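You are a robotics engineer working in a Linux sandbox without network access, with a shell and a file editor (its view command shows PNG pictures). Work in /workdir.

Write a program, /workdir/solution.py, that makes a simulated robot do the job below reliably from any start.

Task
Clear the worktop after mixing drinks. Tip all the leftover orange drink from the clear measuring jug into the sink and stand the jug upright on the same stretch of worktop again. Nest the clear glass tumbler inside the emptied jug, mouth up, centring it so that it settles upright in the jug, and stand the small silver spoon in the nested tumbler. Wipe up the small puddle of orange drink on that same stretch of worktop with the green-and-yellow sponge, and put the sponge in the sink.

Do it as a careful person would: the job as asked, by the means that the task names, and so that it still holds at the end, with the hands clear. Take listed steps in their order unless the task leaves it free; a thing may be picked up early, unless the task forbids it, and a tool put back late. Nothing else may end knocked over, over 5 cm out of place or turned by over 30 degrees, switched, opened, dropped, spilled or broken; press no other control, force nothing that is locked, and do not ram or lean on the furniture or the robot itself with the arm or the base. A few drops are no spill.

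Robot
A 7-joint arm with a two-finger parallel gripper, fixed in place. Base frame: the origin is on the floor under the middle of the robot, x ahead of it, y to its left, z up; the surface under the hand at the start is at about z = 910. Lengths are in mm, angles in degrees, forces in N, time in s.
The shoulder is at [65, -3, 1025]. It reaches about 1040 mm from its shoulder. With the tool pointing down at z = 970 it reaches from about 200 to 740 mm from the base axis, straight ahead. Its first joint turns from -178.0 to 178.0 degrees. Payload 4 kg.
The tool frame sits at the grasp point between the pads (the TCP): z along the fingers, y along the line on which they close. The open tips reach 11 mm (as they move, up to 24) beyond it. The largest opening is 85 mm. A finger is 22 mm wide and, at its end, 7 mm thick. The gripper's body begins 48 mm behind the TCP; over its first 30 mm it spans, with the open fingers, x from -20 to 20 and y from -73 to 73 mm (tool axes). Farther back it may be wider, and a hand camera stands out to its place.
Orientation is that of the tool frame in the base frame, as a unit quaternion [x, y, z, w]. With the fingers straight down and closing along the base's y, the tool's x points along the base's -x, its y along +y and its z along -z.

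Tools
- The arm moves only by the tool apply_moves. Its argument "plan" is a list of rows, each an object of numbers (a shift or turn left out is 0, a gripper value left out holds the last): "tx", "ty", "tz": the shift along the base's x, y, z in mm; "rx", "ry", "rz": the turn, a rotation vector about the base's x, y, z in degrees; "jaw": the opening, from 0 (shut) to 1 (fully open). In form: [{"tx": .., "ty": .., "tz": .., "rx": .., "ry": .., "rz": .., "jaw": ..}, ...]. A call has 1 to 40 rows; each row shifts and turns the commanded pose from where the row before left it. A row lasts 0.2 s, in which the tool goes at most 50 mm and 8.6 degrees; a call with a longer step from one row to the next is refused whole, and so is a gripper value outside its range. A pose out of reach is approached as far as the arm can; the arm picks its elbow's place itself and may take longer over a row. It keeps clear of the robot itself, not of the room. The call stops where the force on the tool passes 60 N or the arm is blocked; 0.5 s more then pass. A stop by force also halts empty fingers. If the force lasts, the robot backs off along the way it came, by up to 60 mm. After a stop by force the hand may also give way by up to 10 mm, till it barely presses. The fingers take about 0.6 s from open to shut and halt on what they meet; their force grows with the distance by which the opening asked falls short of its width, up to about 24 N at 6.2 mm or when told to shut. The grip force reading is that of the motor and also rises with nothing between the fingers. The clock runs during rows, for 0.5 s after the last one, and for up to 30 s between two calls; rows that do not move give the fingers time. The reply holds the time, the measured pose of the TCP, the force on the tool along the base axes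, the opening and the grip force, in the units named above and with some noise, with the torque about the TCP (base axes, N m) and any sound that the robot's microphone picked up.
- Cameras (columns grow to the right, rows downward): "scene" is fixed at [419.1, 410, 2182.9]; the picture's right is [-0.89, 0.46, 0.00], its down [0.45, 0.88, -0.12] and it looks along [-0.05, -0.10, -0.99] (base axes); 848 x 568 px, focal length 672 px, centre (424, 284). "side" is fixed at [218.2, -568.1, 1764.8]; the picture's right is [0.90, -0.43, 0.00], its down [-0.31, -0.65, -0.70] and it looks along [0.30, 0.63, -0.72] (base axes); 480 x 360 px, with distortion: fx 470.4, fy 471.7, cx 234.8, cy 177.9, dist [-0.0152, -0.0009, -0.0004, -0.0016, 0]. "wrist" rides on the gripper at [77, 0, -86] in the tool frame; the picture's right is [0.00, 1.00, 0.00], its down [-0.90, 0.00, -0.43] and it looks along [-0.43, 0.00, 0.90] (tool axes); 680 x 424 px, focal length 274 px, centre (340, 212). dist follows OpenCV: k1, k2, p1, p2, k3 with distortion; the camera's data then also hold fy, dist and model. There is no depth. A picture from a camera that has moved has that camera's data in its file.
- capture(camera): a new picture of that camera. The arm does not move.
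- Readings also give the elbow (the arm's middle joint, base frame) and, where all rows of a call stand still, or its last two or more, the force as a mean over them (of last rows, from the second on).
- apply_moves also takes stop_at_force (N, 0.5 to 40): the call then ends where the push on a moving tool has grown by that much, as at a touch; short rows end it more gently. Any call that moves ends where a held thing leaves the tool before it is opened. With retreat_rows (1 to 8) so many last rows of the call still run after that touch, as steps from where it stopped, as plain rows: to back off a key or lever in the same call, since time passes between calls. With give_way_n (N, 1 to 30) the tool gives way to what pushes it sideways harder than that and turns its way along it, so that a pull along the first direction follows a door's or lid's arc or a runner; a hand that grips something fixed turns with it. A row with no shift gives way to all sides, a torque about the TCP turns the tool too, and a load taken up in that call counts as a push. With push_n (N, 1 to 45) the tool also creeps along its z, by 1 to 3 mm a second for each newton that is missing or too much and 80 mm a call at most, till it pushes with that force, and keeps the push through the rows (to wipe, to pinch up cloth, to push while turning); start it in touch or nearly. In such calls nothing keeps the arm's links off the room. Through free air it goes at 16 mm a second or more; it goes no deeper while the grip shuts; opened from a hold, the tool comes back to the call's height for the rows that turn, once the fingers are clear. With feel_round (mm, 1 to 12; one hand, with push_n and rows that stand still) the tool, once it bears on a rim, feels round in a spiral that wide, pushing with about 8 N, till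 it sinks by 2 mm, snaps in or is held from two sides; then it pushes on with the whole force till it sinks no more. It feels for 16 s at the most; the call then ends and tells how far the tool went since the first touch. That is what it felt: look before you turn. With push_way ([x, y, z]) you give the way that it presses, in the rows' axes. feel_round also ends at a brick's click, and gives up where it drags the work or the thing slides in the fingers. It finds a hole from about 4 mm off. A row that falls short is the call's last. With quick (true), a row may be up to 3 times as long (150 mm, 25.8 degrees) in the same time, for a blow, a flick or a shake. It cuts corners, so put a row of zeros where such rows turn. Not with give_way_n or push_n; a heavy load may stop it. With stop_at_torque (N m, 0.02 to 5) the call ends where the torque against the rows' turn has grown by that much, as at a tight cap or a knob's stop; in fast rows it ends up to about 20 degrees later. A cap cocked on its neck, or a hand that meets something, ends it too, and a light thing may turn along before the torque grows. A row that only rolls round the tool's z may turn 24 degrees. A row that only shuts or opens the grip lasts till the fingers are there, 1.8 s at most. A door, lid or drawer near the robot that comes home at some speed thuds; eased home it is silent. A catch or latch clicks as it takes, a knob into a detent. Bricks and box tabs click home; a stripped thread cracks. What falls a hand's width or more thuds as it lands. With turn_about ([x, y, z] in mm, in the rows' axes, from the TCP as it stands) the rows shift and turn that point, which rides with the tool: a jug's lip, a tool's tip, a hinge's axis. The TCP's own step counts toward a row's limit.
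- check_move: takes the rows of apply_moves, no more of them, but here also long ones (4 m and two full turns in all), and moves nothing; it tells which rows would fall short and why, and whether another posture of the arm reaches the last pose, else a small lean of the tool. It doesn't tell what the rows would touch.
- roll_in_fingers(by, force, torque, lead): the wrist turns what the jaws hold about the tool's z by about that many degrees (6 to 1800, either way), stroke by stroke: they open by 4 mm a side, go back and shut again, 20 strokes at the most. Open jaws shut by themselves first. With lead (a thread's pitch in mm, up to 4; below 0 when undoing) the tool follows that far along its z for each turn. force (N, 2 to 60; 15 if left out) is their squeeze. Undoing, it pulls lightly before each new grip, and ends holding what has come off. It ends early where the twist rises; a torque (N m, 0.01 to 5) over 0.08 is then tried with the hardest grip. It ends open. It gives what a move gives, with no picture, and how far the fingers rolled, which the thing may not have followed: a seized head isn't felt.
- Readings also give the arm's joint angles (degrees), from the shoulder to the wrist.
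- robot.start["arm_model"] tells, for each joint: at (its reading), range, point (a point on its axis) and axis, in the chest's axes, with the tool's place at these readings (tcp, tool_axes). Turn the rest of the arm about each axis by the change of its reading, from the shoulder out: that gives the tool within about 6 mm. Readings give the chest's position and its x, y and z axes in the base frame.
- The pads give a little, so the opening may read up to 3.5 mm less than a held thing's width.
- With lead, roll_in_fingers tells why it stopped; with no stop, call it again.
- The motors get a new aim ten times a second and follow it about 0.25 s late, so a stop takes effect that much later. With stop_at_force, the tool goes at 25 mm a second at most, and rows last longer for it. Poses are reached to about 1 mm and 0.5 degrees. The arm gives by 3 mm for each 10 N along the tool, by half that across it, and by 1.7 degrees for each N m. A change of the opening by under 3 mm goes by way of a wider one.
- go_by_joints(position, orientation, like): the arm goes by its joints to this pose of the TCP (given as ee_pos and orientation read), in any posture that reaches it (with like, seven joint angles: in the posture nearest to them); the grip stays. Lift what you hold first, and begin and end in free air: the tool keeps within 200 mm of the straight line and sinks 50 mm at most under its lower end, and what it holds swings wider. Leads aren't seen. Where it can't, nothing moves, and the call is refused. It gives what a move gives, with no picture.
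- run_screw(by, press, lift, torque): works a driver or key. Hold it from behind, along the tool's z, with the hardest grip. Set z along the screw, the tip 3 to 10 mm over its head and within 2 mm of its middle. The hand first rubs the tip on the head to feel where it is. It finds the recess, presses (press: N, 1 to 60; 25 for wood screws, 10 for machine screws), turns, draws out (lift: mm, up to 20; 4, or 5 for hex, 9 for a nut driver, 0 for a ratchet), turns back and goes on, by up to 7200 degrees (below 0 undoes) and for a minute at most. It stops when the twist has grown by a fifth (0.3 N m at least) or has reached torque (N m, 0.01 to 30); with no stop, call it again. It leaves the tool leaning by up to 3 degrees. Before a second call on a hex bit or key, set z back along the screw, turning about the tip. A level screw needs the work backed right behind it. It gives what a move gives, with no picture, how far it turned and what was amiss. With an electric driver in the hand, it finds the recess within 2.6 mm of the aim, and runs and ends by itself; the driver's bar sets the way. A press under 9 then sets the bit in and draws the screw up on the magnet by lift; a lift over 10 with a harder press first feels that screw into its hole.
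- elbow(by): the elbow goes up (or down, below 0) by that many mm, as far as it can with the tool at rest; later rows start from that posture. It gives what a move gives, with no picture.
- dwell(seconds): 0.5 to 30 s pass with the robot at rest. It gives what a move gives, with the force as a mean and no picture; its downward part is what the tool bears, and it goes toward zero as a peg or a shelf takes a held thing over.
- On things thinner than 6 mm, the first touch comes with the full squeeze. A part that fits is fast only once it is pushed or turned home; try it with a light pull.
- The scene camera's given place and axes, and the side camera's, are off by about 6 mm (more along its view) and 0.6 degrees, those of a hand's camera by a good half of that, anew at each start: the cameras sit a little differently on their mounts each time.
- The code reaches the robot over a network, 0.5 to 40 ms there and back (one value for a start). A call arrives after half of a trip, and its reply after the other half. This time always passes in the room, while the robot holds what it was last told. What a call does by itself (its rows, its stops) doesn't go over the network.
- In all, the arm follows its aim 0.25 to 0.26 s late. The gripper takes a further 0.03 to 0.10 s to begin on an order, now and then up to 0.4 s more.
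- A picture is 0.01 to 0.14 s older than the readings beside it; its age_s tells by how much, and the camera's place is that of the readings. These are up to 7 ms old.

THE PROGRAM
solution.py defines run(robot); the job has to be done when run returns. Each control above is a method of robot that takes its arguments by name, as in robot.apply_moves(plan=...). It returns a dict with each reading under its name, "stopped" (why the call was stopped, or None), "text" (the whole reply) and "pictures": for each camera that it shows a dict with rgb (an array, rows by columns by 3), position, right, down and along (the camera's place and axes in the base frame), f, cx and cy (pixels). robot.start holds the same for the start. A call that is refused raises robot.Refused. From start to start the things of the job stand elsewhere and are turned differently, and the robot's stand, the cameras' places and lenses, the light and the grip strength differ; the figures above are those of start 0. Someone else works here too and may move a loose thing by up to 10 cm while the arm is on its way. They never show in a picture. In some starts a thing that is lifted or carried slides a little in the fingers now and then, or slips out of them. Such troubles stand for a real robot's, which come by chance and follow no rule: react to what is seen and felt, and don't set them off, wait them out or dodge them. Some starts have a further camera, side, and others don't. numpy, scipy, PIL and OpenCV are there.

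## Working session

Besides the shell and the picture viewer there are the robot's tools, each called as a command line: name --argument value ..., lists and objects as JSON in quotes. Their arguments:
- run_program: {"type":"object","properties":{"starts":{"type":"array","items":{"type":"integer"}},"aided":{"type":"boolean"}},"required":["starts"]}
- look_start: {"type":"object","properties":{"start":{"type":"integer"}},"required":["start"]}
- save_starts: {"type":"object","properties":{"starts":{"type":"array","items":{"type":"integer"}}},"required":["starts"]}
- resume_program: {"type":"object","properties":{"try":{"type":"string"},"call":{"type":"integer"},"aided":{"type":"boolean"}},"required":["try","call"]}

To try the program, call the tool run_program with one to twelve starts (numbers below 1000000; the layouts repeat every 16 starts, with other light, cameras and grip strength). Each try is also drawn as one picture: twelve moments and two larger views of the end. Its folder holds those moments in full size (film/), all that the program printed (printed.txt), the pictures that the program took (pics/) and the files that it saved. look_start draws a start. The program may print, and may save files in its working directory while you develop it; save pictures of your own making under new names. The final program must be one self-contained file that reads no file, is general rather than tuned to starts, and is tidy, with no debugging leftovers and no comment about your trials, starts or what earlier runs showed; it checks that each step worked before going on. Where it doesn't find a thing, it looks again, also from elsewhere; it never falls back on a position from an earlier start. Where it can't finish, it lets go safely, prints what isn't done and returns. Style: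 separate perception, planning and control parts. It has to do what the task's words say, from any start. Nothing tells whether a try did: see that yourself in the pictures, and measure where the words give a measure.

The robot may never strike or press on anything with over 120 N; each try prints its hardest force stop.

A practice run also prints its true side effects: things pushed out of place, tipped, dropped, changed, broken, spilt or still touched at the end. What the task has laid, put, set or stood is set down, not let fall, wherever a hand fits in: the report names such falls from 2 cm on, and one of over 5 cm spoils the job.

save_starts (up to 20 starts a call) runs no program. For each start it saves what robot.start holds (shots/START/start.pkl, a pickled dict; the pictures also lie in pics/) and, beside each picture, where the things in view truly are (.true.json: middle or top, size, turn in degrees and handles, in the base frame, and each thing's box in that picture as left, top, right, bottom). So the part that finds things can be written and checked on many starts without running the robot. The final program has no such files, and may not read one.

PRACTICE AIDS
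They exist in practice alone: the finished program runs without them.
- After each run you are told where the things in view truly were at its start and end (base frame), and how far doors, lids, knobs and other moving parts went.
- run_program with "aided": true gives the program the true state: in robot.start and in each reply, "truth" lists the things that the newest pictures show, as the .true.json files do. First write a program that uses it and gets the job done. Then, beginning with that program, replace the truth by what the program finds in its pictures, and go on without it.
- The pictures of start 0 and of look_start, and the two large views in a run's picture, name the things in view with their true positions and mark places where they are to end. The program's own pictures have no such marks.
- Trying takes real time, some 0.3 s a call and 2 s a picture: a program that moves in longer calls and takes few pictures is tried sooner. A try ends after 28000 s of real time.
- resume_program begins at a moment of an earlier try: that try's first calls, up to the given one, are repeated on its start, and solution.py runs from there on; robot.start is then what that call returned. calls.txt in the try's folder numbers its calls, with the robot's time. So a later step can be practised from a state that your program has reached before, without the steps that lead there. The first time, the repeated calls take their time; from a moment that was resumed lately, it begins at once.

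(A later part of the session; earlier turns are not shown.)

```bash
cd /workdir; cat src/f_job.py
```

```text
# =============================================================================================
# The job
# =============================================================================================

# Where the survey looks, in the kitchen frame, and the camera's roll and lean.
SURVEY = [(570, -150, -70, -10), (780, -200, -50, 10), (830, -60, 20, 25), (640, 30, 0, 15), (430, 90, 0, 15),
          (390, -110, 60, 0)]
ATTEMPTS = 8


class Worker:
    """Looks, picks up and sets down, and keeps track of where the things are."""

    def __init__(self, robot):
        self.arm, self.planner = Arm(robot), Planner(robot.start)
        self.things, self.wrist_fix, self.surveys = None, np.eye(4), 0

    # ---- Looking

    def snap(self):
        return View(self.arm.picture("wrist"), self.arm.opening, self.wrist_fix)

    def look(self, target, distance, **how):
        self.travel(self.planner.view(self.things, self.arm.held, self.arm.grasp, target, distance, **how))
        return self.snap()

    def find_worktop(self):
        views = [View(self.arm.picture("scene"))]
        for angle in (60.0, -120.0, 60.0):
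            kitchen = find_kitchen(views)
            if kitchen is not None:
                return kitchen
            self.arm.go(self.arm.aim @ spin(z=angle))
            views.append(self.snap())
        raise Trouble("the worktop is not to be seen")

    def survey(self):
        """Looks over the whole stretch of worktop, each time from other places, and finds everything anew."""
        known = self.things or Things(self.find_worktop())
        kitchen, turned = known.kitchen, (0.0, 1.0, -1.0)[self.surveys % 3]
        self.surveys += 1
        self.things = replace(known, bystanders=[(*apply(kitchen, MIDDLE)[:2], 480.0, SPOON_POST[1])])
        views = [self.look(apply(kitchen, [x, y, 0.0]), 400.0, roll=roll + 30.0 * turned, lean=lean + 10.0 * turned)
                 for x, y, roll, lean in SURVEY]
        scene = View(self.arm.picture("scene"))
        self.wrist_fix = calibrate_wrist(views, kitchen)
        kitchen = align_kitchen(views, kitchen)
        calibrate_scene(scene, views, kitchen)
        self.things = find_things(views, scene, kitchen, known)

    def need(self, *names):
        for name in names:
            if getattr(self.things, name) is None:
                raise Trouble(f"the {name} is not to be seen")

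    def relocate(self, name, view):
        """Finds a thing again in one view. Returns the move that has carried it there, and how far."""
        before, place = getattr(self.things, name), find_again(name, view, self.things)
        if place is None:
            raise Trouble(f"the {name} is not where it was")
        setattr(self.things, name, place)
        return place @ inverse(before), apart(before, place)

    def has_slid(self, view):
        """Whether the held thing has moved in the fingers; if so, the new hold is taken over."""
        arm = self.arm
        grasp = changed_hold(arm.held, view, arm.pose, arm.grasp)
        if grasp is not None:
            arm.grasp = grasp
        return grasp is not None

    # ---- Moving

    def travel(self, plan):
        """To the start of a plan."""
        arm = self.arm
        for joints in self.planner.route(self.things, arm.joints, plan.joints[0], arm.opening, arm.held, arm.grasp)[:-1]:
            arm.swing(self.planner.kinematics.frames(joints)[2], joints)
        arm.swing(plan.path[0], plan.joints[0])

    def rise(self):
        with suppress(NoPlan):
            self.arm.go(self.planner.way_up(self.things, self.arm.aim, self.arm.joints, self.arm.opening).path)

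    def plan(self, step):
        """The plan for a step with the thing as it is held now."""
        arm = self.arm
        return step(self.things, arm.aim[None], arm.grasp[None], arm.joints[None], np.zeros(1))

    def aimed(self, path, name):
        """The path of a pick, put right by a look at the thing."""
        move, distance = self.relocate(name, self.snap())
        if distance > 20.0:
            raise Trouble(f"the {name} has moved")
        return move @ path

    def pick_up(self, name, pick):
        arm = self.arm
        arm.set_fingers(OPENINGS[name])
        self.travel(pick)
        path = self.aimed(pick.path, name)
        with arm.retracing(path[:2]):
            if arm.feel([path[0], between(path[0], path[1], 3)[1]], 4.0):
                raise Trouble(f"the hand touched something on its way to the {name}")
            path = self.aimed(path, name)
            if name == "spoon":
                missed = arm.lower(path[1], 3.0, beyond=5.0, speed=8.0) > 5.0
            else:
                missed = arm.feel(path[1], 3.0 if name == "tumbler" else 8.0, speed=18.0)
            if missed:
                raise Trouble(f"the fingers came down on the {name}")
            arm.close_on(name, getattr(self.things, name))
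        arm.go(path[2], speed=40.0, rest=0)
        arm.go(path[3:], speed=80.0)
        self.has_slid(self.snap())

    def take(self, name):
        """Picks a thing up for its step; where it stands badly for that, brings it to a better place first."""
        for patience in (2.0, np.inf, np.inf):
            if self.arm.held == name:
                return
            self.need(name)
            pick, direct = self.planner.pick(self.things, name, patience)
            self.pick_up(name, pick)
            if not direct:
                self.put(self.planner.bring_near)
        if self.arm.held != name:
            raise NoPlan(f"the {name} cannot be taken for its step")

    def put(self, choose_way):
        """Stands the held thing on the worktop, by the way that the planner's `choose_way` gives."""
        arm, name = self.arm, self.arm.held
        for _ in range(5):
            path = choose_way(self.things, name, arm.aim, arm.grasp, arm.joints).path
            place = path[-1] @ inverse(arm.grasp)
            arm.go(path[:-2])
            if self.has_slid(self.snap()):
                continue
            if arm.lower(path[-1], 2.5, beyond=25.0) < 8.0:
                arm.let_go()
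                setattr(self.things, name, place)
                arm.go(backed_off(arm.aim, STANDOFF), speed=50.0)
                self.relocate(name, self.snap())
                return
            arm.go(path[-3], speed=60.0)
            if not self.has_slid(self.snap()):
                self.things.bystanders.append((*place[:2, 3], 10.0, 20.0))
        raise Trouble(f"the {name} does not come to stand")

    def clear_hand(self):
        """Sets down whatever is held, at a good place or else right where it is, and raises the hand."""
        arm = self.arm
        if arm.held:
            with suppress(Trouble, NoPlan):
                self.put(self.planner.bring_near)
        if arm.held:
            arm.feel(pose(at_height(arm.aim[:3, 3], self.things.level - SINK_DEPTH), arm.aim[:3, :3]), 2.5)
            arm.let_go()
            arm.go(backed_off(arm.aim, STANDOFF), speed=50.0)
        if self.things:
            self.rise()


class Job(Worker):
    """The steps. Each one ends with a check, and can be begun again after trouble."""

    def empty_jug(self):
        arm = self.arm
        self.take("jug")
        for _ in range(5):
            path = self.plan(self.planner.pour).path
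            arm.go(path[:10])
            if self.has_slid(self.snap()):
                continue
            with arm.retracing(path[9:]):
                arm.go(path[10:14], turning=25.0, rest=0)
                arm.go(path[14:], turning=12.0)
                arm.rest(3.0)
            arm.go(path[-2:8:-1])
            view = self.snap()
            self.has_slid(view)
            if drink_left(view, arm.pose @ inverse(arm.grasp)) < 0.15:
                return
        raise Trouble("there is still drink in the jug")

    def move_jug(self):
        if self.arm.held != "jug":
            self.pick_up("jug", self.planner.picks_to_fetch(self.things, "jug")[0])
        self.put(self.planner.stand_jug)

    def stand_jug(self):
        self.need("jug")
        if self.arm.held or self.planner.outlook(self.things) > 5.0:
            self.move_jug()

    def take_for_jug(self, name):
        """Like take; where the jug stands badly for the step, that is moved first."""
        self.need("jug")
        try:
            self.take(name)
        except NoPlan:
            if self.arm.held:
                raise
            self.move_jug()
            self.take(name)

    def look_at_jug(self, **how):
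        return self.look(self.things.jug[:3, 3] + 100.0 * UP, 270.0, **how)

    def see_nested(self, view):
        self.relocate("jug", view)
        self.things.tumbler, self.things.nested = None, find_nested([view], self.things)
        if self.things.nested is None:
            raise Trouble("the tumbler does not stand in the jug")

    def nest_tumbler(self):
        arm = self.arm
        if self.things.nested is not None:
            return
        self.take_for_jug("tumbler")
        for _ in range(6):
            path, jug = self.plan(self.planner.nest).path, self.things.jug
            arm.go(path[:9], speed=100.0)
            view = self.snap()
            slid, (_, moved) = self.has_slid(view), self.relocate("jug", view)
            if slid or moved > 8.0:
                continue
            path = pose((self.things.jug - jug)[:3, 3]) @ path[8:]
            with arm.retracing(path):
                if arm.lower(path, 3.0, beyond=45.0) < 0.0:
                    arm.let_go()
            arm.go(path[::-1][1:], speed=60.0)
            if not arm.held:
                return self.see_nested(self.snap())
        raise Trouble("the tumbler does not go into the jug")

    def stand_spoon(self):
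        arm = self.arm
        if self.things.spoon_stands:
            return
        self.need("nested")
        self.take_for_jug("spoon")
        for _ in range(5):
            self.see_nested(self.look_at_jug(high=14.0, aside=25.0))
            plan = self.plan(self.planner.stand)
            self.travel(plan)
            if self.has_slid(self.snap()):
                continue
            with arm.retracing(plan.path):
                if -9.0 < arm.lower(plan.path, 1.5, beyond=14.0) < 15.0:
                    break
            arm.back_along(plan.path)
        else:
            raise Trouble("the spoon does not go into the tumbler")
        arm.let_go()
        arm.go([arm.aim @ shift(z=-60.0), shift(z=50.0) @ arm.aim @ shift(z=-60.0)], speed=40.0)
        self.things.spoon, self.things.spoon_stands = None, True
        views = [self.look_at_jug(lean=lean) for lean in (35.0, 0.0)]
        self.see_nested(views[-1])
        if not spoon_stands(views, self.things):
            raise Trouble("the spoon does not stand in the tumbler")

    def wipe_puddle(self):
        arm = self.arm
        self.need("puddle")
        self.take("sponge")
        puddle = self.things.puddle
        for _ in range(4):
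            plan = self.plan(self.planner.wipe)
            self.travel(plan)
            with arm.retracing(plan.path[:2]):
                height = arm.lower(plan.path[1], 4.0, beyond=20.0)
                if abs(height) > 15.0:
                    raise Trouble("the sponge does not come to bear on the worktop")
                middle, *ends = shift(z=height - 1.0) @ plan.path[1:]
                arm.go(ends[:2] * 3 + [middle] + ends[2:] * 2 + [middle], speed=70.0)
            arm.go(plan.path[0], speed=80.0)
            views = [self.look(puddle[:3, 3], 260.0, high=16.0, aside=aside, lean=lean) for aside, lean in ((30.0, 0.0), (-30.0, 10.0))]
            views = [view.without(hull("sponge", view.tool @ inverse(arm.grasp)), 9) for view in views]
            if puddle_left(views, self.things) < 0.14:
                return
        raise Trouble("some of the puddle is left")

    def lay_sponge_in_sink(self):
        arm, kitchen = self.arm, self.things.kitchen
        if arm.held or self.things.sponge is not None:
            self.take("sponge")
            plan = self.planner.into_sink(self.things, arm.grasp, arm.joints)
            self.travel(plan)
            with arm.retracing(plan.path):
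                arm.go(shift(z=45.0) @ plan.path[-1], speed=100.0)
                if arm.lower(plan.path[-1], 2.0, beyond=20.0) > 20.0:
                    raise Trouble("the sponge met something in the sink")
                arm.let_go()
            arm.go(plan.path[0])
            self.things.sponge = None
        if not sponge_in_sink(self.look(apply(kitchen, [0.0, -40.0, -SINK_DEPTH]), 420.0), kitchen):
            raise Trouble("the sponge is not to be seen in the sink")

    def attempt(self, step, afresh):
        """Tries a step till it works. After trouble the hand is cleared and everything is looked at anew."""
        for _ in range(ATTEMPTS):
            try:
                if afresh:
                    self.clear_hand()
                    self.survey()
                step()
                return True
            except (Trouble, NoPlan) as trouble:
                print(f"Trouble: {trouble}")
                afresh = True
        return False

    def do(self):
        """Returns what isn't done. A step that fails takes the rest of its chore with it."""
        chores = [[(self.empty_jug, "tip the drink into the sink"), (self.stand_jug, "stand the jug on the worktop"),
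                   (self.nest_tumbler, "nest the tumbler in the jug"), (self.stand_spoon, "stand the spoon in the tumbler")],
                  [(self.wipe_puddle, "wipe up the puddle"), (self.lay_sponge_in_sink, "put the sponge in the sink")]]
        undone, afresh = [], True
        for chore in chores:
            for k, (step, _) in enumerate(chore):
                afresh = not self.attempt(step, afresh)
                if afresh:
                    undone += [words for _, words in chore[k:]]
                    break
        with suppress(Trouble):
            self.clear_hand()
        return undone


def run(robot):
    undone = Job(robot).do()
    print("Not done: " + "; ".join(undone) + "." if undone else "The job is done.")
```

```bash
cd /workdir; cat src/d_planning.py src/d_steps.py
```

```text
# =============================================================================================
# Planning
# =============================================================================================

class Kinematics:
    """The arm's joints, from the model that the robot gives. Leading shapes broadcast."""

    def __init__(self, start):
        model = start["arm_model"]
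        chest = pose(start["chest position"], np.array(start["chest axes"]).T)
        self.axes = unit(np.array(model["axis"]) @ chest[:3, :3].T)
        self.points = apply(chest, model["point"])
        self.given = np.array(model["at"])
        self.low, self.high = np.array(model["range"]).T
        self.tool = pose(apply(chest, model["tcp"]), Rotation.from_quat(start["orientation"]).as_matrix())
        _, points, tool = self.frames(np.zeros(7))
        self.shoulder = at_height(points[0], points[1, 2])
        self.upper, self.fore, self.hand = np.diff([*points[[1, 3, 5], 2], tool[2, 3]])

    def frames(self, q):
        """The joints' axes, a point on each, and the tool's pose."""
        turns = turn((q - self.given)[..., None] * self.axes)
        links = pose(self.points - np.einsum("...ij,...j->...i", turns, self.points), turns)
        chain, axes, points = np.eye(4), [], []
        for j in range(7):
            chain = chain @ links[..., j, :, :]
            axes.append(chain[..., :3, :3] @ self.axes[j])
            points.append(chain[..., :3, :3] @ self.points[j] + chain[..., :3, 3])
        return np.stack(axes, -2), np.stack(points, -2), chain @ self.tool

    def track(self, q, goal, rounds=2):
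        """The posture that the arm slides into from q when its tool is led to a nearby pose."""
        for _ in range(rounds):
            axes, points, tool = self.frames(q)
            error = np.concatenate([(goal[..., :3, 3] - tool[..., :3, 3]) / 300.0, np.radians(
                turn_vector(goal[..., :3, :3] @ np.swapaxes(tool[..., :3, :3], -1, -2)))], -1)
            jacobian = np.concatenate([np.cross(axes, tool[..., None, :3, 3] - points) / 300.0, axes], -1)
            normal = np.swapaxes(jacobian, -1, -2) @ jacobian + 1e-3 * np.eye(6)
            q = q + np.degrees((jacobian @ np.linalg.solve(normal, error[..., None]))[..., 0])
        return q

    def elbow_up(self, goal):
        """The posture for a pose with the elbow straight up, and how far the pose is within reach."""
        wrist = goal[..., :3, 3] - self.hand * goal[..., :3, 2] - self.shoulder
        span = np.linalg.norm(wrist, axis=-1)
        bend = np.arccos(np.clip((span ** 2 - self.upper ** 2 - self.fore ** 2) / (2 * self.upper * self.fore),
                                 -0.99, 0.99))
        lean = np.arccos(wrist[..., 2] / span) \
            - np.arctan2(self.fore * np.sin(bend), self.upper + self.fore * np.cos(bend))
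        forearm = spin(z=bearing(wrist)) @ spin(y=np.degrees(lean + bend))
        r = (inverse(forearm) @ goal @ spin(z=180.0))[..., :3, :3]
        q = np.stack([np.radians(bearing(wrist)), lean, 0 * lean, bend, -np.arctan2(r[..., 1, 2], r[..., 0, 2]),
                      np.arccos(np.clip(r[..., 2, 2], -1, 1)), -np.arctan2(r[..., 2, 1], -r[..., 2, 0])], -1)
        q = np.degrees(q)
        flipped = np.abs(q[..., 4]) > 135.0
        q[..., 4:] = np.where(flipped[..., None], wrap(q[..., 4:] * [1, -1, 1] + [180, 0, 180]), q[..., 4:])
        return q, self.upper + self.fore - span

    def ease(self, q):
        """1 or more where every joint is well off its ends and the arm off its singular postures."""
        to_ends = np.minimum(q - self.low, self.high - q)
        room = (to_ends - [5, 5, 5, 6, 6, 1, 6]) / [15, 15, 15, 16, 20, 6, 20]
        return np.minimum(room.min(-1), 0.25 + np.abs(q[..., 5]) / 20.0)


def hand_balls(opening):
    """Balls (x, y, z, radius) in the tool frame that cover the hand: its pads, and the rest."""
    tip, half = fingertip(opening), opening / 2
    pads = [(x, s * (half + 3.5), tip - back, 5.5) for x in (-6, 6) for s in (-1, 1) for back in (5, 24)]
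    rest = [ball for s in (-1, 1) for ball in (
        (0, s * (half + 18), tip - 52, 15), (0, s * 58, -75, 16), (0, s * 20, -70, 22), (62, s * 25, -152, 26))]
    rest += [(75, 0, -92, 20), (-46, 0, -105, 24), (0, 0, -105, 40), (0, 0, -150, 44), (0, 0, -200, 46),
             (0, 0, -255, 46), (0, 0, -309, 58)]
    return np.array(pads, float), np.array(rest, float)


class Room:
    """What must not be hit, in the kitchen frame: the walls, the worktop with the sink's bowl,
    and upright posts (x, y, radius, bottom, top) for the tap, the mast and the loose things."""

    def __init__(self, things, without=()):
        self.to_kitchen = inverse(things.kitchen)
        loose = [(*apply(self.to_kitchen, at_height(post, 0))[:2], post[2], 0, post[3])
                 for post in things.bystanders]
        for name, posts in POSTS.items():
            place = getattr(things, name)
            if place is not None and name not in without:
                loose += [(*apply(self.to_kitchen @ place, [x, 0, 0])[:2], radius, 0, top) for x, radius, top in posts]
        if things.nested is not None and things.spoon is None:
            loose.append((*(self.to_kitchen @ things.jug)[:2, 3], SPOON_POST[0], 0, SPOON_POST[1]))
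        mast = [(*apply(self.to_kitchen, [x, y, 0])[:2], radius, bottom - things.level, top - things.level)
                for x, y, radius, bottom, top in MAST]
        self.posts = np.array(TAP + mast + loose, np.float32)

    def gap(self, centres, radii, worktop=True):
        """The least free distance of some balls, which are along the last axis but one."""
        x, y, z = np.moveaxis(apply(self.to_kitchen, centres).astype(np.float32), -1, 0).copy()
        free = np.minimum(BACK_WALL - y, SIDE_WALL - x)
        if worktop:
            inset = np.minimum(SINK_HALF[0] - np.abs(x), SINK_HALF[1] - np.abs(y))
            aside = np.maximum(np.maximum(inset, FRONT_EDGE - y), 0.0)
            over = z - np.where(x < SINK_PLATE[1], 6.0, 0.0)
            free = np.minimum(free, np.where(over > 0, np.hypot(over, aside),
                                             np.where(aside > 0, np.minimum(aside, z + SINK_DEPTH), over)))
        for px, py, radius, bottom, top in self.posts:
            out, above = np.sqrt((x - px) ** 2 + (y - py) ** 2) - radius, np.maximum(z - top, bottom - z)
            free = np.minimum(free, np.sqrt(np.maximum(out, 0) ** 2 + np.maximum(above, 0) ** 2)
                              + np.minimum(np.maximum(out, above), 0))
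        return (free - radii).min(-1)


class NoPlan(Exception):
    """No candidate is within reach and clear of the room."""


@dataclass
class Plan:
    path: np.ndarray            # poses of the tool
    joints: np.ndarray          # the posture at each
    badness: float
    index: int                  # which candidate it is
    grasp: np.ndarray           # the tool's pose in the frame of the thing that it takes or holds


def combinations(*options):
    """One flat array for each option, running through all their combinations."""
    return [grid.ravel() for grid in np.meshgrid(*options, indexing="ij")]


def chain(*parts):
    """Joins single poses (candidates x 4 x 4) and runs of poses into one path for each candidate."""
    parts = [part if part.ndim == 4 else np.reshape(part, (-1, 1, 4, 4)) for part in parts]
    count = max(len(part) for part in parts)
    return np.concatenate([np.broadcast_to(part, (count,) + part.shape[1:]) for part in parts], 1)


def carry(start, position, swing, steps):
    """Poses from `start` straight to a position, turning about the vertical by `swing`, however far."""
    t = np.arange(1, steps + 1) / steps
    origin = start[..., None, :3, 3]
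    return pose(origin + t[:, None] * (position[..., None, :] - origin),
                spin(z=t * np.asarray(swing)[..., None])[..., :3, :3] @ start[..., None, :3, :3])


def shortfall(value):
    """Zero along a path whose values all reach 1, and growing as they fall under it."""
    short = np.maximum(1.0 - value, 0.0) ** 2
    return short.max(-1) + 0.5 * short.mean(-1)


class Judge:
    """Rates candidate paths by following them with the arm's model through the room."""

    def __init__(self, kinematics, room, opening, load=None, load_on_worktop=True):
        self.kinematics, self.room, self.opening = kinematics, room, opening
        self.load, self.load_on_worktop = load, load_on_worktop

    def body(self, q):
        """Balls over the hand, but for its pads, and over the arm; and the tool's poses."""
        _, points, tool = self.kinematics.frames(q)
        rest = hand_balls(self.opening)[1]
        t = np.array([0.25, 0.5, 0.75, 1.0])[:, None]
        forearm = points[..., 5:6, :] + t * (points[..., 3:4, :] - points[..., 5:6, :])
        centres = np.concatenate([apply(tool, rest[:, :3]), forearm], -2)
        return centres, np.concatenate([rest[:, 3], [50, 50, 52, 62]]), tool

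    def gaps(self, q, grasp):
        """The free distances of the robot and of its load, which it holds at `grasp`."""
        centres, radii, tool = self.body(q)
        pads = hand_balls(self.opening)[0]
        robot = np.minimum(self.room.gap(centres, radii),
                           self.room.gap(apply(tool, pads[:, :3]), pads[:, 3], worktop=False) + 8.0)
        if self.load is None:
            return robot, np.full_like(robot, 99.0)
        balls = np.array(BALLS[self.load], float)
        held = apply(tool @ inverse(grasp)[:, None], balls[:, :3])
        return robot, self.room.gap(held, balls[:, 3], worktop=not self.load_on_worktop)

    def rate(self, q, ease, grasp):
        robot, load = self.gaps(q, grasp)
        badness = shortfall(ease) + shortfall(robot / 25.0) + 0.7 * shortfall(load / 25.0)
        return np.where((ease.min(-1) > 0) & (robot.min(-1) > 2.0) & (load.min(-1) > -8.0), badness, np.inf)

    def best(self, paths, cost=0.0, start=None, grasp=np.eye(4), count=1):
        """The best few paths. The arm begins each in the posture `start`, or else elbow up."""
        kinematics = self.kinematics
        cost, grasp = np.broadcast_to(cost, len(paths)), np.broadcast_to(grasp, (len(paths), 4, 4))
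        q, reach = kinematics.elbow_up(paths)
        ease = np.where(reach > 1.0, kinematics.ease(q), -1.0)
        rough = cost + shortfall(ease) + (np.abs(np.diff(q, axis=1)) > 90.0).any((1, 2))
        if start is not None:
            start = np.broadcast_to(start, (len(paths), 7))
            ease = np.minimum(ease + 0.3, 1.0)
        keep = np.argsort(rough)[:600]
        keep = keep[ease[keep].min(-1) > 0]
        if len(keep):
            rough = cost[keep] + self.rate(q[keep], np.maximum(ease[keep], 1e-3), grasp[keep]) \
                + 0.5 * (rough - cost)[keep]
            keep = keep[np.argsort(rough)[:min(np.isfinite(rough).sum(), 60 + 2 * count)]]
        if not len(keep):
            raise NoPlan("nothing within reach")
        now = q[keep, 0] if start is None else start[keep]
        postures = []
        for goal in np.moveaxis(paths[keep], 1, 0):
            now = kinematics.track(now, goal, 4)
            postures.append(now)
        q = np.stack(postures, 1)
        missed = np.abs(kinematics.frames(q)[2] - paths[keep]).max((-1, -2)) > 1.0
        badness = cost[keep] + self.rate(q, np.where(missed, -1.0, kinematics.ease(q)), grasp[keep])
        plans = [Plan(paths[keep[k]], q[k], float(badness[k]), int(keep[k]), grasp[keep[k]])
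                 for k in np.argsort(badness)[:count] if np.isfinite(badness[k])]
        if not plans:
            raise NoPlan("no clear way")
        return plans


OPENINGS = {"jug": 34.0, "tumbler": FULLY_OPEN, "spoon": 30.0, "sponge": FULLY_OPEN}     # on the way in
TUMBLER_BITE = 14.0                 # how far the fingertips reach down the tumbler when it is nested
SPOON_TIP = np.array([SPOON_LENGTH / 2, 0.0, 8.0])
SPONGE_SQUEEZE = 44.0
POUR_ANGLE = 108.0
CLEAR_HEIGHT = 230.0                # over everything on the worktop
HOPELESS = 10.0                     # the badness of a step that has no plan
STANDOFF = 60.0                     # the hand stops this far from a thing for a last look
NO_BALLS = np.zeros((0, 4))


def backed_off(tools, distance):
    """The tool drawn back from a grasp, half along its fingers and half upward."""
    return pose(unit(UP - tools[..., :3, 2]) * distance) @ tools


def jug_grasps():
    """Pinches of the rim, clear of the spout and the handle, leaning along the rim; and their costs."""
    around, side, tilt = combinations([s * a for a in range(60, 151, 15) for s in (-1, 1)], [-90, 90],
                                      [0.0, 15.0, 30.0, 40.0])
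    grasps = spin(z=around) @ shift(JUG_RIM - 1.6, 0, JUG_HEIGHT) @ spin(y=JUG_FLARE) @ shift(z=tilt / 5.0 - 22.0) \
        @ hand_down(side, tilt) @ shift(z=-8.0)
    return grasps, 0.25 * (tilt / 40.0) ** 2 + 0.2 * ((np.abs(around) - 130.0) / 70.0) ** 2


def tumbler_grasps(tilts=(0.0, 10.0), bite=TUMBLER_BITE):
    """Across the rim, from above or leaning."""
    yaw, tilt = combinations(np.arange(0, 360, 10.0), tilts)
    return shift(z=TUMBLER_HEIGHT) @ hand_down(yaw, tilt) @ shift(z=bite - fingertip(2 * TUMBLER_RIM)), tilt / 60.0


def spoon_grasps(tilts=(0.0, 10.0, 20.0), hold=-40.0):
    """Across the handle where it has risen off the worktop, which the fingertips' lowest corner touches.
    The camera sees more of the spoon from the bowl's side."""
    side, tilt, roll, skew = combinations([0.0, 180.0], tilts, [0.0, -7.0, 7.0, -14.0, 14.0], [0.0, -10.0, 10.0])
    low = 11.0 * np.abs(np.sin(np.radians(tilt))) + 10.0 * np.abs(np.sin(np.radians(roll)))
    grasps = shift(x=hold, z=low) @ spin(x=roll) @ spin(z=skew) @ spin(y=-tilt) @ hand_down(side) \
        @ shift(z=-fingertip(OPENINGS["spoon"]))
    return grasps, 0.3 * ((tilt - 7.0) / 15.0) ** 2 + (roll / 14.0) ** 2 + np.abs(skew) / 30.0 + side / 300.0


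def sponge_grasps():
    """Across its width, with a good part of it left under the fingertips."""
    side, tilt, roll, skew = combinations([0.0, 180.0], [0.0, 10.0, 20.0, 30.0, 40.0, 48.0],
                                          [0.0, -8.0, 8.0], [0.0, -10.0, 10.0, -18.0, 18.0])
    low = 11.0 * np.sin(np.radians(tilt)) + 30.0 * np.abs(np.sin(np.radians(roll)))
    grasps = shift(z=9.0 + low) @ spin(x=roll) @ hand_down(side + skew, tilt) @ shift(z=-fingertip(SPONGE_SQUEEZE))
    return grasps, (tilt / 50.0) ** 2 + np.abs(roll) / 16.0 + (skew / 20.0) ** 2


def squared(grasp):
    """The grasp of a straight-sided thing once the closing fingers have turned it square to them, and centred it."""
    x, y, _ = apply(grasp, [0.0, 0.0, fingertip(0.0)])
    return shift(x) @ spin(z=-wrap(2.0 * bearing(grasp[:3, 1]) - 180.0) / 2.0) @ shift(-x, -y) @ grasp


def gather(picks):
    """Last poses, grasps, last postures and badnesses of some picks, as arrays."""
    return [np.array(column) for column in zip(*[(p.path[-1], p.grasp, p.joints[-1], p.badness) for p in picks])]
< truncated lines 278-351 >
        grasps, cost = jug_grasps()
        k, rise, draw = combinations(np.arange(len(grasps)), [45.0, 125.0], [0.0, 50.0, 100.0, 160.0])
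        tools = things.jug @ grasps[k]
        lifted = pose(rise[:, None] * UP - draw[:, None] * heading(self.outward(things.jug[:3, 3]))) @ tools
        clear = shift(z=20.0) @ tools
        paths = chain(backed_off(tools, 0.9 * STANDOFF), tools, clear, between(clear, lifted, 3))
        distinct = {}
        for pick in self.judge(things, OPENINGS["jug"], "jug").best(
                paths, cost[k] + draw / 800.0 + rise / 600.0, grasp=grasps[k], count=150):
            distinct.setdefault((k[pick.index], rise[pick.index]), pick)
        return list(distinct.values())[:36]

    def pick_for_use(self, things, name):
        """The pick that suits the thing's step best; its badness takes in that of the step."""
        if name == "jug":
            picks, use = self.jug_picks(things), self.pour
        elif name == "tumbler":
            picks, use = self.picks(things, name, *tumbler_grasps(), 25.0, 16), self.nest
        elif name == "spoon":
            picks, use = self.picks(things, name, *spoon_grasps(), 70.0, 12), self.stand
        else:
            picks, use = self.picks(things, name, *sponge_grasps(), 60.0, 10), self.wipe
        plan = use(things, *gather(picks))
        return replace(picks[plan.index], badness=plan.badness)

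    def picks_to_fetch(self, things, name):
        """Picks that need only serve to bring the thing to a better place."""
        if name == "jug":
            return self.jug_picks(things)[:6]
        if name == "tumbler":
            return self.picks(things, name, *tumbler_grasps((0.0, 10.0, 20.0, 30.0, 37.0, 45.0), 22.0), 30.0, 3)
        if name == "spoon":
            return self.picks(things, name, *spoon_grasps(np.arange(-30.0, 41.0, 10.0), 0.0), 40.0, 3)
        raise NoPlan(f"the {name} is out of reach")

    def pick(self, things, name, patience):
        """The pick for a thing's step; or, where that is worse than `patience` or cannot be had, a
        pick to fetch it first. Tells which of the two it is."""
        direct = None
        with suppress(NoPlan):
            direct = self.pick_for_use(things, name)
        if direct is None or direct.badness > patience:
            with suppress(NoPlan):
                for pick in self.picks_to_fetch(things, name):
                    with suppress(NoPlan):
                        plan = self.bring_near(things, name, pick.path[-1], pick.grasp, pick.joints[-1])
                        if plan.badness + pick.badness < (direct.badness if direct else HOPELESS):
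                            return pick, False
        if direct is None:
            raise NoPlan(f"the hand cannot get at the {name}")
        return direct, True

    # ---- Setting things down

    def places(self, things, name, space=NO_BALLS):
        """Poses on the worktop for a thing, within easy reach and out of the way, also of the balls
        `space`; and their costs. The best come first."""
        x, y, across = combinations(np.arange(SINK_PLATE[1] + 60.0, FAR_END - 60.0, 20.0),
                                    np.arange(FRONT_EDGE + 65.0, BACK_WALL - 60.0, 20.0),
                                    [-120.0, -90.0, -60.0, 60.0, 90.0, 120.0] if name == "jug" else range(0, 360, 30))
        spots = apply(things.kitchen, np.stack([x, y, 0 * x], -1))
        near = self.reach(spots) < 640.0
        spots, across = spots[near], across[near]
        places, posts = pose(spots) @ spin(z=self.outward(spots) + across), np.array(POSTS[name], float)
        centres = apply(places, posts[:, :1] * [1, 0, 0])
        local = apply(inverse(things.kitchen), centres)
        inside = (np.minimum(local[..., 1] - FRONT_EDGE, local[..., 0] - SINK_PLATE[1] + 25.0) - posts[:, 1]).min(-1)
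        beside = Room(things, [name]).gap(centres + 5.0 * UP, posts[:, 1], worktop=False)
        dry = np.full(len(places), 99.0)
        if things.puddle is not None:
            dry = (np.linalg.norm(centres - things.puddle[:3, 3], axis=-1) - posts[:, 1]).min(-1) - things.puddle_radius
        out = np.linalg.norm(centres[:, :, None, :2] - space[:, :2], axis=-1) - posts[:, 1:2]
        above = np.maximum(space[:, 2] - things.level - posts[:, 2:], 0.0)
        free = (np.hypot(np.maximum(out, 0.0), above) - space[:, 3]).min((1, 2), initial=99.0)
        cost = sum(np.maximum(1.0 - room, 0.0) ** 2 for room in (free / 35.0, beside / 55.0, inside / 60.0, dry / 35.0)) \
            + (np.maximum(self.reach(spots) - 500.0, 0) / 110.0) ** 2
        cost = np.where((inside > 20.0) & (beside > 10.0) & (dry > 8.0), cost, np.inf)
        if not np.isfinite(cost).any():
            raise NoPlan(f"no place for the {name}")
        keep = np.argsort(cost)[:min(np.isfinite(cost).sum(), 400)]
        return places[keep], cost[keep]

    def set_down(self, things, name, tool, grasp, posture, space, outlook):
        """The way of a held thing to a place that leaves a good outlook; the last pose stands it there."""
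        places, cost = self.places(things, name, space)
        held = tool @ inverse(grasp)
        k, way, rise, draw = combinations(np.arange(len(places)), [-360.0, 0.0, 360.0], [40.0, 125.0, 175.0], [0.0, 80.0])
        swing = wrap(bearing(places[k, :3, 0]) - bearing(held[:3, 0])) + way
        keep = (np.abs(swing) < 270.0) & ((rise > 100.0) | (draw == 0.0))
        k, swing, rise, draw = k[keep], swing[keep], rise[keep], draw[keep]
        start = pose(at_height(held[:3, 3], things.level) + rise[:, None] * UP
                     - draw[:, None] * heading(self.outward(held[:3, 3]))) @ spin(z=bearing(held[:3, 0]))
        travel = carry(start, places[k, :3, 3] + rise[:, None] * UP, swing, 8)
        paths = chain(start, travel, shift(z=20.0) @ places[k], places[k]) @ grasp
        cost = cost[k] + np.abs(swing) / 900.0 + rise / 600.0 + draw / 800.0
        judge, plans = self.judge(things, OPENINGS[name], name), []
        for group in sorted(set(zip(rise, draw))):
            among = np.flatnonzero((rise == group[0]) & (draw == group[1]))
            with suppress(NoPlan):
                plans += judge.best(paths[among], cost[among], posture, grasp, count=40)
        rated = []
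        for plan in sorted(plans, key=lambda plan: plan.badness):
            if len(rated) == 10 or any(other.badness < plan.badness + 0.6 for other in rated):
                break
            if all(np.abs(other.path[-1] - plan.path[-1])[:3].dot([50, 50, 0, 1]).max() > 50.0 for other in rated):
                then = replace(things, **{name: plan.path[-1] @ inverse(grasp)})
                rated.append(replace(plan, badness=plan.badness + outlook(then)))
        if not rated:
            raise NoPlan(f"no place for the {name}")
        return min(rated, key=lambda plan: plan.badness)

    def effort(self, things, name, may_fetch=False):
        """How hard the step with this thing will be."""
        with suppress(NoPlan):
            return self.pick_for_use(things, name).badness
        with suppress(NoPlan):
            if may_fetch:
                fetching = 1.0 + self.picks_to_fetch(things, name)[0].badness
                return fetching + self.effort(replace(things, **{name: self.places(things, name)[0][0]}), name)
        return HOPELESS

    def outlook(self, things):
        """How hard the later steps will be with the jug where it is, or a little farther off."""
        things = replace(things, jug=pose(8.0 * heading(self.outward(things.jug[:3, 3]))) @ things.jug)
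        nested = replace(things, tumbler=None, nested=np.eye(4))
        return (self.effort(things, "tumbler", True) if things.nested is None else 0.0) \
            + self.effort(nested, "spoon", True) + self.effort(replace(nested, spoon=None), "sponge")

    def bring_near(self, things, name, tool, grasp, posture):
        """To where the thing can be taken anew for its step."""
        return self.set_down(things, name, tool, grasp, posture, NO_BALLS, lambda then: self.effort(then, name))

    def stand_jug(self, things, name, tool, grasp, posture):
        """To where the tumbler and the spoon go in well, and the jug is not in the hand's way."""
        bare, space = replace(things, jug=None), [NO_BALLS]
        if things.puddle is not None:
            space.append(np.append(things.puddle[:3, 3] + 100.0 * UP, things.puddle_radius + 70.0)[None])
        for other, grasps in (("tumbler", tumbler_grasps()), ("spoon", spoon_grasps()), ("sponge", sponge_grasps())):
            with suppress(NoPlan):
                posture_there = self.picks(bare, other, *grasps, 40.0, 1)[0].joints[1]
                space.append(np.column_stack(self.judge(bare, OPENINGS[other]).body(posture_there)[:2]))
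        return self.set_down(things, name, tool, grasp, posture, np.concatenate(space), self.outlook)

    # ---- The steps. Each takes ways of holding its thing, as `gather` gives them, and returns the
    # ---- best plan; the plan's index tells which of these ways it starts from.

    def pour(self, things, tools, grasps, postures, cost):
        """Ten poses lead over the sink; the rest tip the jug about its spout."""
        k, swing, x, height = combinations(np.arange(len(tools)), np.arange(-240, 241, 15.0), [10.0, 95.0], [55.0, 100.0])
        jugs = (tools @ inverse(grasps))[k]
        yaw = bearing(jugs[:, :3, 0]) + swing
        lip = apply(things.kitchen, np.stack([x, 0 * x - 50.0, height], -1)) - 25.0 * heading(yaw)
        high = lip * [1, 1, 0] + (jugs[:, 2, 3] + JUG_HEIGHT)[:, None] * UP
        angles = np.linspace(0.0, POUR_ANGLE, 9)[1:]
        lips = high[:, None] + np.minimum(angles / 65.0, 1.0)[:, None] * (lip - high)[:, None]
        tipping = pose(lips) @ spin(z=yaw)[:, None] @ spin(y=angles) @ shift(-JUG_SPOUT, 0.0, -JUG_HEIGHT)
        travel = carry(pose(jugs[:, :3, 3]) @ spin(z=yaw - swing), high - JUG_SPOUT * heading(yaw) - JUG_HEIGHT * UP, swing, 10)
        plan = self.judge(things, 6.0, "jug", load_on_worktop=False).best(
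            chain(travel, tipping) @ grasps[k][:, None], cost[k] + np.abs(swing) / 900.0 + height / 400.0,
            postures[k], grasps[k])[0]
        return replace(plan, index=k[plan.index])

    def nest(self, things, tools, grasps, postures, cost):
        """Nine poses lead up and over the jug; the rest down into it, a finger on the spout's side."""
        k, side, way, draw, lean = combinations(np.arange(len(tools)), [-90.0, 90.0], [-360.0, 0.0, 360.0],
                                                [0.0, 70.0, 140.0], [0.0, 10.0])
        swing = wrap(bearing(things.jug[:3, 0]) + side - bearing(np.cross(UP, tools[k, :3, 1]))) + way
        keep = np.abs(swing) < 200.0
        k, swing, draw, lean = k[keep], swing[keep], draw[keep], lean[keep]
        held, height = tools[k] @ inverse(grasps[k]), things.level + JUG_HEIGHT + 22.0
        raised = pose(held[:, :3, 3] * [1, 1, 0] + height * UP - draw[:, None] * heading(self.outward(held[:, :3, 3]))) \
            @ spin(z=bearing(held[:, :3, 0]))
        travel = carry(raised, at_height(things.jug[:3, 3], height), swing, 6)
        down = between(travel[:, -1], shift(z=things.level + JUG_FLOOR + 40.0 - height) @ travel[:, -1], 4)
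        rims = chain(between(held, raised, 3), travel, down) @ shift(z=TUMBLER_HEIGHT)
        share = np.array([0.33, 0.67] + [1.0] * 7 + [0.7, 0.35, 0.0, 0.0])
        rims[..., :3, :3] = turn((lean[:, None] * share)[..., None] * heading(self.outward(rims[..., :3, 3]) - 90.0)) \
            @ rims[..., :3, :3]
        paths = rims @ shift(z=-TUMBLER_HEIGHT) @ grasps[k][:, None]
        cost = cost[k] + np.abs(swing) / 600.0 + draw / 800.0 + lean / 25.0
        # The descent into the jug is close by design; only the way there must keep clear of it.
        outside = self.judge(things, FULLY_OPEN, "tumbler").best(paths[:, :9], cost, postures[k], grasps[k], count=40)
        chosen = [plan.index for plan in outside]
        plan = self.judge(things, FULLY_OPEN, without=["jug", "tumbler"]).best(
            paths[chosen], [plan.badness for plan in outside], postures[k][chosen], grasps[k][chosen])[0]
        return replace(plan, index=k[chosen[plan.index]])

    def stand(self, things, tools, grasps, postures, cost):
        """The spoon, bowl down and leaning away from the hand, from over the jug to the tumbler's floor."""
        k, yaw, lean = combinations(np.arange(len(grasps)), np.arange(0, 360, 15.0), [8.0, 14.0, 20.0])
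        floor = at_height((things.jug @ things.nested)[:3, 3], things.level + JUG_FLOOR + TUMBLER_FLOOR)
        standing = pose(floor) @ spin(z=yaw) @ shift(x=0.6 * lean) @ spin(y=90.0 - lean) @ pose(-SPOON_TIP) @ grasps[k]
        entering = pose(TUMBLER_HEIGHT * UP - 0.5 * lean[:, None] * heading(yaw)) @ standing
        paths = chain(shift(z=JUG_HEIGHT + 10.0 - TUMBLER_HEIGHT) @ entering, entering, between(entering, standing, 2))
        wall = [(*point[:2], 3.0, JUG_HEIGHT) for point in apply(things.jug, JUG_RIM * heading(np.arange(0, 360, 15.0)))]
        wall += [(*apply(things.jug, [x, 0, 0])[:2], radius, top) for x, radius, top in POSTS["jug"][1:]]
        judge = self.judge(replace(things, bystanders=things.bystanders + wall), OPENINGS["spoon"], without=["spoon", "jug"])
        plan = judge.best(paths, cost[k] + (20.0 - lean) / 60.0, grasp=grasps[k])[0]
        return replace(plan, index=k[plan.index])

    def wipe(self, things, tools, grasps, postures, cost):
        """The sponge over the puddle, on it, and at the ends of two strokes that cross there."""
        if things.puddle is None:
            raise NoPlan("the puddle is missing")
        k, yaw = combinations(np.arange(len(grasps)), np.arange(0, 360, 15.0))
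        middle, half = pose(things.puddle[:3, 3]) @ spin(z=yaw), things.puddle_radius + 15.0
        ends = [middle @ shift(x, y) for x, y in ((0.0, half), (0.0, -half), (half - 15.0, 0.0), (15.0 - half, 0.0))]
        paths = chain(shift(z=90.0) @ middle, middle, *ends) @ grasps[k][:, None]
        turning = np.abs(self.kinematics.elbow_up(paths[:, 0])[0] - postures[k]).max(-1)
        plan = self.judge(things, SPONGE_SQUEEZE, "sponge").best(paths, cost[k] + turning / 1500.0, grasp=grasps[k])[0]
        return replace(plan, index=k[plan.index])

    def into_sink(self, things, grasp, posture):
        """The sponge from over the sink down to its floor, beside the drain."""
        x, y, yaw = combinations([-110.0, -60.0, 0.0, 60.0, 110.0], [-70.0, -35.0, 0.0, 35.0], np.arange(0, 360, 15.0))
        lying = things.kitchen @ shift(x, y, -SINK_DEPTH) @ spin(z=yaw) @ grasp
        above = shift(z=SINK_DEPTH + 70.0) @ lying
        cost = np.maximum(1 - np.hypot(x, y) / 100.0, 0) ** 2 + np.hypot(x - 80.0, y + 35.0) / 1500.0 \
            + np.abs(self.kinematics.elbow_up(above)[0] - posture).max(-1) / 1500.0
        return self.judge(things, FULLY_OPEN, "sponge").best(chain(above, between(above, lying, 5)), cost, grasp=grasp)[0]
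```

```bash
cd /workdir; cat src/a_geometry.py src/b_shapes.py src/e_control.py
```

```text
"""Clear the worktop: empty the jug, nest the tumbler, stand the spoon in it, wipe the puddle.

Parts: shapes and geometry, perception, planning, control, and the job itself.
Lengths are in mm, angles in degrees, forces in N.
"""
import itertools
from contextlib import contextmanager, suppress
from copy import copy
from dataclasses import dataclass, field, replace

import cv2
import numpy as np
from scipy import ndimage, optimize
from scipy.spatial.transform import Rotation

# =============================================================================================
# Shapes and geometry
# =============================================================================================

UP = np.array([0.0, 0.0, 1.0])


def unit(v):
    return v / np.linalg.norm(v, axis=-1, keepdims=True)


def wrap(angle):
    return (np.asarray(angle) + 180.0) % 360.0 - 180.0


def heading(angle):
    """The level unit vector at this angle from the x axis."""
    a = np.radians(angle)
    return np.stack([np.cos(a), np.sin(a), np.zeros_like(a)], -1)


def bearing(v):
    return np.degrees(np.arctan2(v[..., 1], v[..., 0]))


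def at_height(point, z):
    return np.array([point[0], point[1], z], float)


def turn(vector):
    """Rotation matrices for rotation vectors, of any leading shape."""
    vector = np.asarray(vector, float)
    flat = Rotation.from_rotvec(vector.reshape(-1, 3), degrees=True).as_matrix()
    return flat.reshape(vector.shape[:-1] + (3, 3))


def turn_vector(matrix):
    matrix = np.asarray(matrix, float)
    flat = Rotation.from_matrix(matrix.reshape(-1, 3, 3)).as_rotvec(degrees=True)
    return flat.reshape(matrix.shape[:-2] + (3,))


def pose(position=(0, 0, 0), rotation=np.eye(3)):
    """4 x 4 transforms; leading shapes broadcast."""
    position, rotation = np.asarray(position, float), np.asarray(rotation, float)
    out = np.zeros(np.broadcast_shapes(position.shape[:-1], rotation.shape[:-2]) + (4, 4))
    out[..., :3, :3], out[..., :3, 3], out[..., 3, 3] = rotation, position, 1.0
    return out


def spin(x=0.0, y=0.0, z=0.0):
    """The transform that only turns, by this rotation vector."""
    return pose(rotation=turn(np.stack(np.broadcast_arrays(x, y, z), -1)))


def shift(x=0.0, y=0.0, z=0.0):
    return pose(np.stack(np.broadcast_arrays(x, y, z), -1))


def inverse(transform):
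    return np.linalg.inv(transform)


def apply(transform, points):
    return np.asarray(points, float) @ np.swapaxes(transform[..., :3, :3], -1, -2) \
        + (transform[:3, 3] if transform.ndim == 2 else transform[..., None, :3, 3])


def apart(a, b):
    """How far poses are from one another; a degree counts as 3 mm."""
    off = inverse(a) @ b
    return np.linalg.norm(off[..., :3, 3], axis=-1) + 3.0 * np.linalg.norm(turn_vector(off[..., :3, :3]), axis=-1)


def hand_down(yaw, tilt=0.0):
    """The tool pointing down with its camera toward `yaw`, the fingers leaning that way by `tilt`."""
    return spin(z=yaw) @ spin(y=-np.asarray(tilt, float)) @ spin(x=180.0)


def between(a, b, steps):
    """Poses on the straight way from a (left out) to b, along a new axis before the last two."""
    t = np.arange(1, steps + 1)[:, None] / steps
    a, b = a[..., None, :, :], b[..., None, :, :]
    swing = turn_vector(b[..., :3, :3] @ np.swapaxes(a[..., :3, :3], -1, -2))
    return pose(a[..., :3, 3] + t * (b[..., :3, 3] - a[..., :3, 3]), turn(t * swing) @ a[..., :3, :3])


# The kitchen frame has its origin over the middle of the sink's bowl, at worktop height. Its x
# runs along the worktop, away from the sink, and its y toward the back wall.
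WORKTOP_Z = 910.0
FRONT_EDGE, BACK_WALL, FAR_END, SIDE_WALL = -311.0, 304.0, 1000.0, 1068.0
MIDDLE = np.array([640.0, 0.0, 0.0])              # of the stretch that the things are on
SINK_PLATE = (-268.0, 268.0, -223.0, 286.0)
SINK_HALF, SINK_DEPTH = np.array([218.0, 173.0]), 170.0
TAP = [(0, 235, 35, 0, 470), (65, 235, 50, 0, 190)] + [(0, y, 28, 215, 470) for y in (45, 90, 135, 180)]

JUG_HEIGHT, JUG_RIM, JUG_FOOT, JUG_FLOOR = 145.0, 59.5, 50.0, 4.0
JUG_SPOUT, JUG_HANDLE = 72.5, 100.5              # from the axis; the spout is the jug's +x
JUG_FLARE = np.degrees(np.arctan2(JUG_RIM - JUG_FOOT, JUG_HEIGHT))
TUMBLER_HEIGHT, TUMBLER_RIM, TUMBLER_FOOT, TUMBLER_FLOOR = 92.0, 39.5, 34.0, 12.0
SPOON_LENGTH = 189.0                             # the bowl is the spoon's +x
SPOON_POST = (85.0, 190.0)                       # radius and height round the jug with the spoon in it
SPONGE_SIZE = np.array([90.0, 61.0, 31.0])

CAMERA_ON_TOOL = np.array([77.0, 0.0, -86.0])
CAMERA_PITCH = 25.4
FULLY_OPEN = 85.0
MAST = [(-65, 155, 25, 700, 1700), (-65, 155, 90, 1475, 1700)]     # on the robot's stand, in the base frame


def fingertip(opening):
    """How far the fingertips reach beyond the TCP: the fingers swing on links as they close."""
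    return np.sqrt(57.5 ** 2 - (opening / 2 - 5.5) ** 2) - 33.0


# Each loose thing as upright posts along its x: x, radius, height.
POSTS = {"jug": [(0, 61, 145), (55, 18, 145), (-82, 20, 130)],
         "tumbler": [(0, 40, 92)],
         "spoon": [(-80, 15, 8), (-50, 15, 12), (-20, 15, 15), (10, 15, 18), (45, 20, 18), (74, 21, 16)],
         "sponge": [(-20, 37, 32), (20, 37, 32)]}

# Each of them as balls, for when it is carried: x, y, z, radius.
BALLS = {"jug": [(0, 0, 50, 55), (0, 0, 95, 58), (55, 0, 130, 16), (-85, 0, 115, 17), (-90, 0, 70, 14)]
                + [(*(38 * heading(a)[:2]), 11, 12) for a in range(0, 360, 45)]
                + [(*(48 * heading(a)[:2]), 134, 12) for a in range(45, 360, 45)],
         "tumbler": [(0, 0, 55, 40)] + [(*(24 * heading(a)[:2]), 10, 11) for a in range(0, 360, 60)],
         "spoon": [(-88, 0, 3, 7), (-30, 0, 10, 7), (10, 0, 14, 7), (50, 0, 10, 18), (77, 0, 10, 18)],
         "sponge": [(x, y, 15, 16) for x in (-30, 0, 30) for y in (-15, 15)]}


@dataclass
class Things:
    """Where the things are. Each pose has its origin under the thing's middle and its z up."""
    kitchen: np.ndarray
    jug: np.ndarray = None
    tumbler: np.ndarray = None                           # while it stands on the worktop
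    nested: np.ndarray = None                            # the tumbler in the jug, in the jug's frame
    spoon: np.ndarray = None                             # while it lies on the worktop
    spoon_stands: bool = False
    sponge: np.ndarray = None
    puddle: np.ndarray = None
    puddle_radius: float = 0.0
    bystanders: list = field(default_factory=list)       # x, y, radius, height

    @property
    def level(self):
        return self.kitchen[2, 3]


# =============================================================================================
# Control
# =============================================================================================

WIDTHS = {"jug": (1.5, 10.0), "tumbler": (72.0, 82.5), "spoon": (1.5, 15.0), "sponge": (40.0, 60.0)}     # when held


class Trouble(Exception):
    """A step did not go as planned; the job looks again and retries it."""


class Arm:
    """The robot's controls. Rows are relative, so the commanded pose is kept here as `aim`.
    `held` names the thing in the fingers, and `grasp` is the tool's pose in that thing's frame."""

    def __init__(self, robot):
        self.robot = robot
        self.reading = robot.start
        self.aim = self.pose
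        self.held, self.grasp = None, np.eye(4)

    @property
    def pose(self):
        return pose(self.reading["ee_pos"], Rotation.from_quat(self.reading["orientation"]).as_matrix())

    @property
    def joints(self):
        return np.array(self.reading["joint angles"])

    @property
    def opening(self):
        return min(self.reading["grip_width"], FULLY_OPEN)

    def grips(self, name):
        return WIDTHS[name][0] < self.opening < WIDTHS[name][1] and self.reading["grasp_force"] > 2.0

    def command(self, control, aim, **arguments):
        """Gives an order that should leave the tool at `aim`. Returns why it didn't, or None."""
        try:
            self.reading = control(**arguments)
        except self.robot.Refused as refusal:
            raise Trouble(refusal) from None
        why = self.reading["stopped"] or ("the arm fell short" if apart(aim, self.pose) > 20.0 else None)
        self.aim = self.pose if why else aim
        if self.held and not self.grips(self.held):
            name, self.held = self.held, None
            raise Trouble(f"the {name} slipped out of the fingers")
        return why

    @staticmethod
    def step(a, b):
        return np.concatenate([b[:3, 3] - a[:3, 3], turn_vector(b[:3, :3] @ a[:3, :3].T)])

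    def follow(self, path, speed=120.0, turning=30.0, rest=2, **options):
        """Leads the tool through the poses, then rests for some rows. Returns why it stopped early, or None."""
        stops = [self.aim]
        for goal in np.reshape(path, (-1, 4, 4)):
            step = self.step(stops[-1], goal)
            seconds = max(np.linalg.norm(step[:3]) / speed, np.linalg.norm(step[3:]) / turning)
            stops += list(between(stops[-1], goal, max(1, int(np.ceil(seconds / 0.2 - 0.05)))))
        stops += [stops[-1]] * rest
        for first in range(0, len(stops) - 1, 40):
            part = stops[first:first + 41]
            rows = [dict(zip(("tx", "ty", "tz", "rx", "ry", "rz"), self.step(a, b).tolist()))
                    for a, b in zip(part, part[1:])]
            why = self.command(self.robot.apply_moves, part[-1], plan=rows, **options)
            if why:
                return why
        return None

    def go(self, path, **how):
        """Like follow, for moves that nothing should stop."""
        why = self.follow(path, **how)
        if why:
            raise Trouble(why)

    def feel(self, path, force, speed=25.0):
        """Moves slowly through the poses till something is touched. Tells whether anything was."""
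        why = self.follow(path, speed=speed, rest=0, stop_at_force=force)
        if why and "the force on the tool" not in why:
            raise Trouble(why)
        return why is not None

    def lower(self, path, force, beyond=15.0, speed=12.0):
        """Feels its way down a path, slowest at the end, and a little beyond that.
        Returns how far over the path's end the tool has come to rest."""
        *way, end = np.reshape(path, (-1, 4, 4))
        if not self.feel([*way, shift(z=12.0) @ end], force):
            self.feel(shift(z=-beyond) @ end, force, speed)
        return self.pose[2, 3] - end[2, 3]

    def back_along(self, path):
        """From wherever on a path the tool is, back to its start."""
        self.go(path[max(np.argmin(apart(path, self.aim)) - 1, 0)::-1], speed=60.0)

    @contextmanager
    def retracing(self, path):
        """Where the work along a path meets trouble, the tool first goes back to the path's start."""
        try:
            yield
        except Trouble:
            self.back_along(path)
            raise

    def swing(self, goal, joints):
        """Goes to a pose by the joints."""
        why = self.command(self.robot.go_by_joints, goal, position=goal[:3, 3].tolist(), like=joints.tolist(),
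                           orientation=Rotation.from_matrix(goal[:3, :3]).as_quat().tolist())
        if why:
            raise Trouble(why)

    def rest(self, seconds):
        self.command(self.robot.dwell, self.aim, seconds=seconds)

    def set_fingers(self, opening):
        self.command(self.robot.apply_moves, self.aim, plan=[{"jaw": opening / FULLY_OPEN}])
        self.rest(0.5)

    def close_on(self, name, place):
        self.set_fingers(SPONGE_SQUEEZE if name == "sponge" else 0.0)
        if not self.grips(name):
            self.set_fingers(OPENINGS[name])
            raise Trouble(f"the fingers missed the {name}")
        grasp = inverse(place) @ self.aim
        self.held, self.grasp = name, squared(grasp) if name in ("spoon", "sponge") else grasp

    def let_go(self):
        name, self.held = self.held, None
        self.set_fingers(OPENINGS[name])

    def picture(self, camera):
        return self.robot.capture(camera=camera)["pictures"][camera]
```

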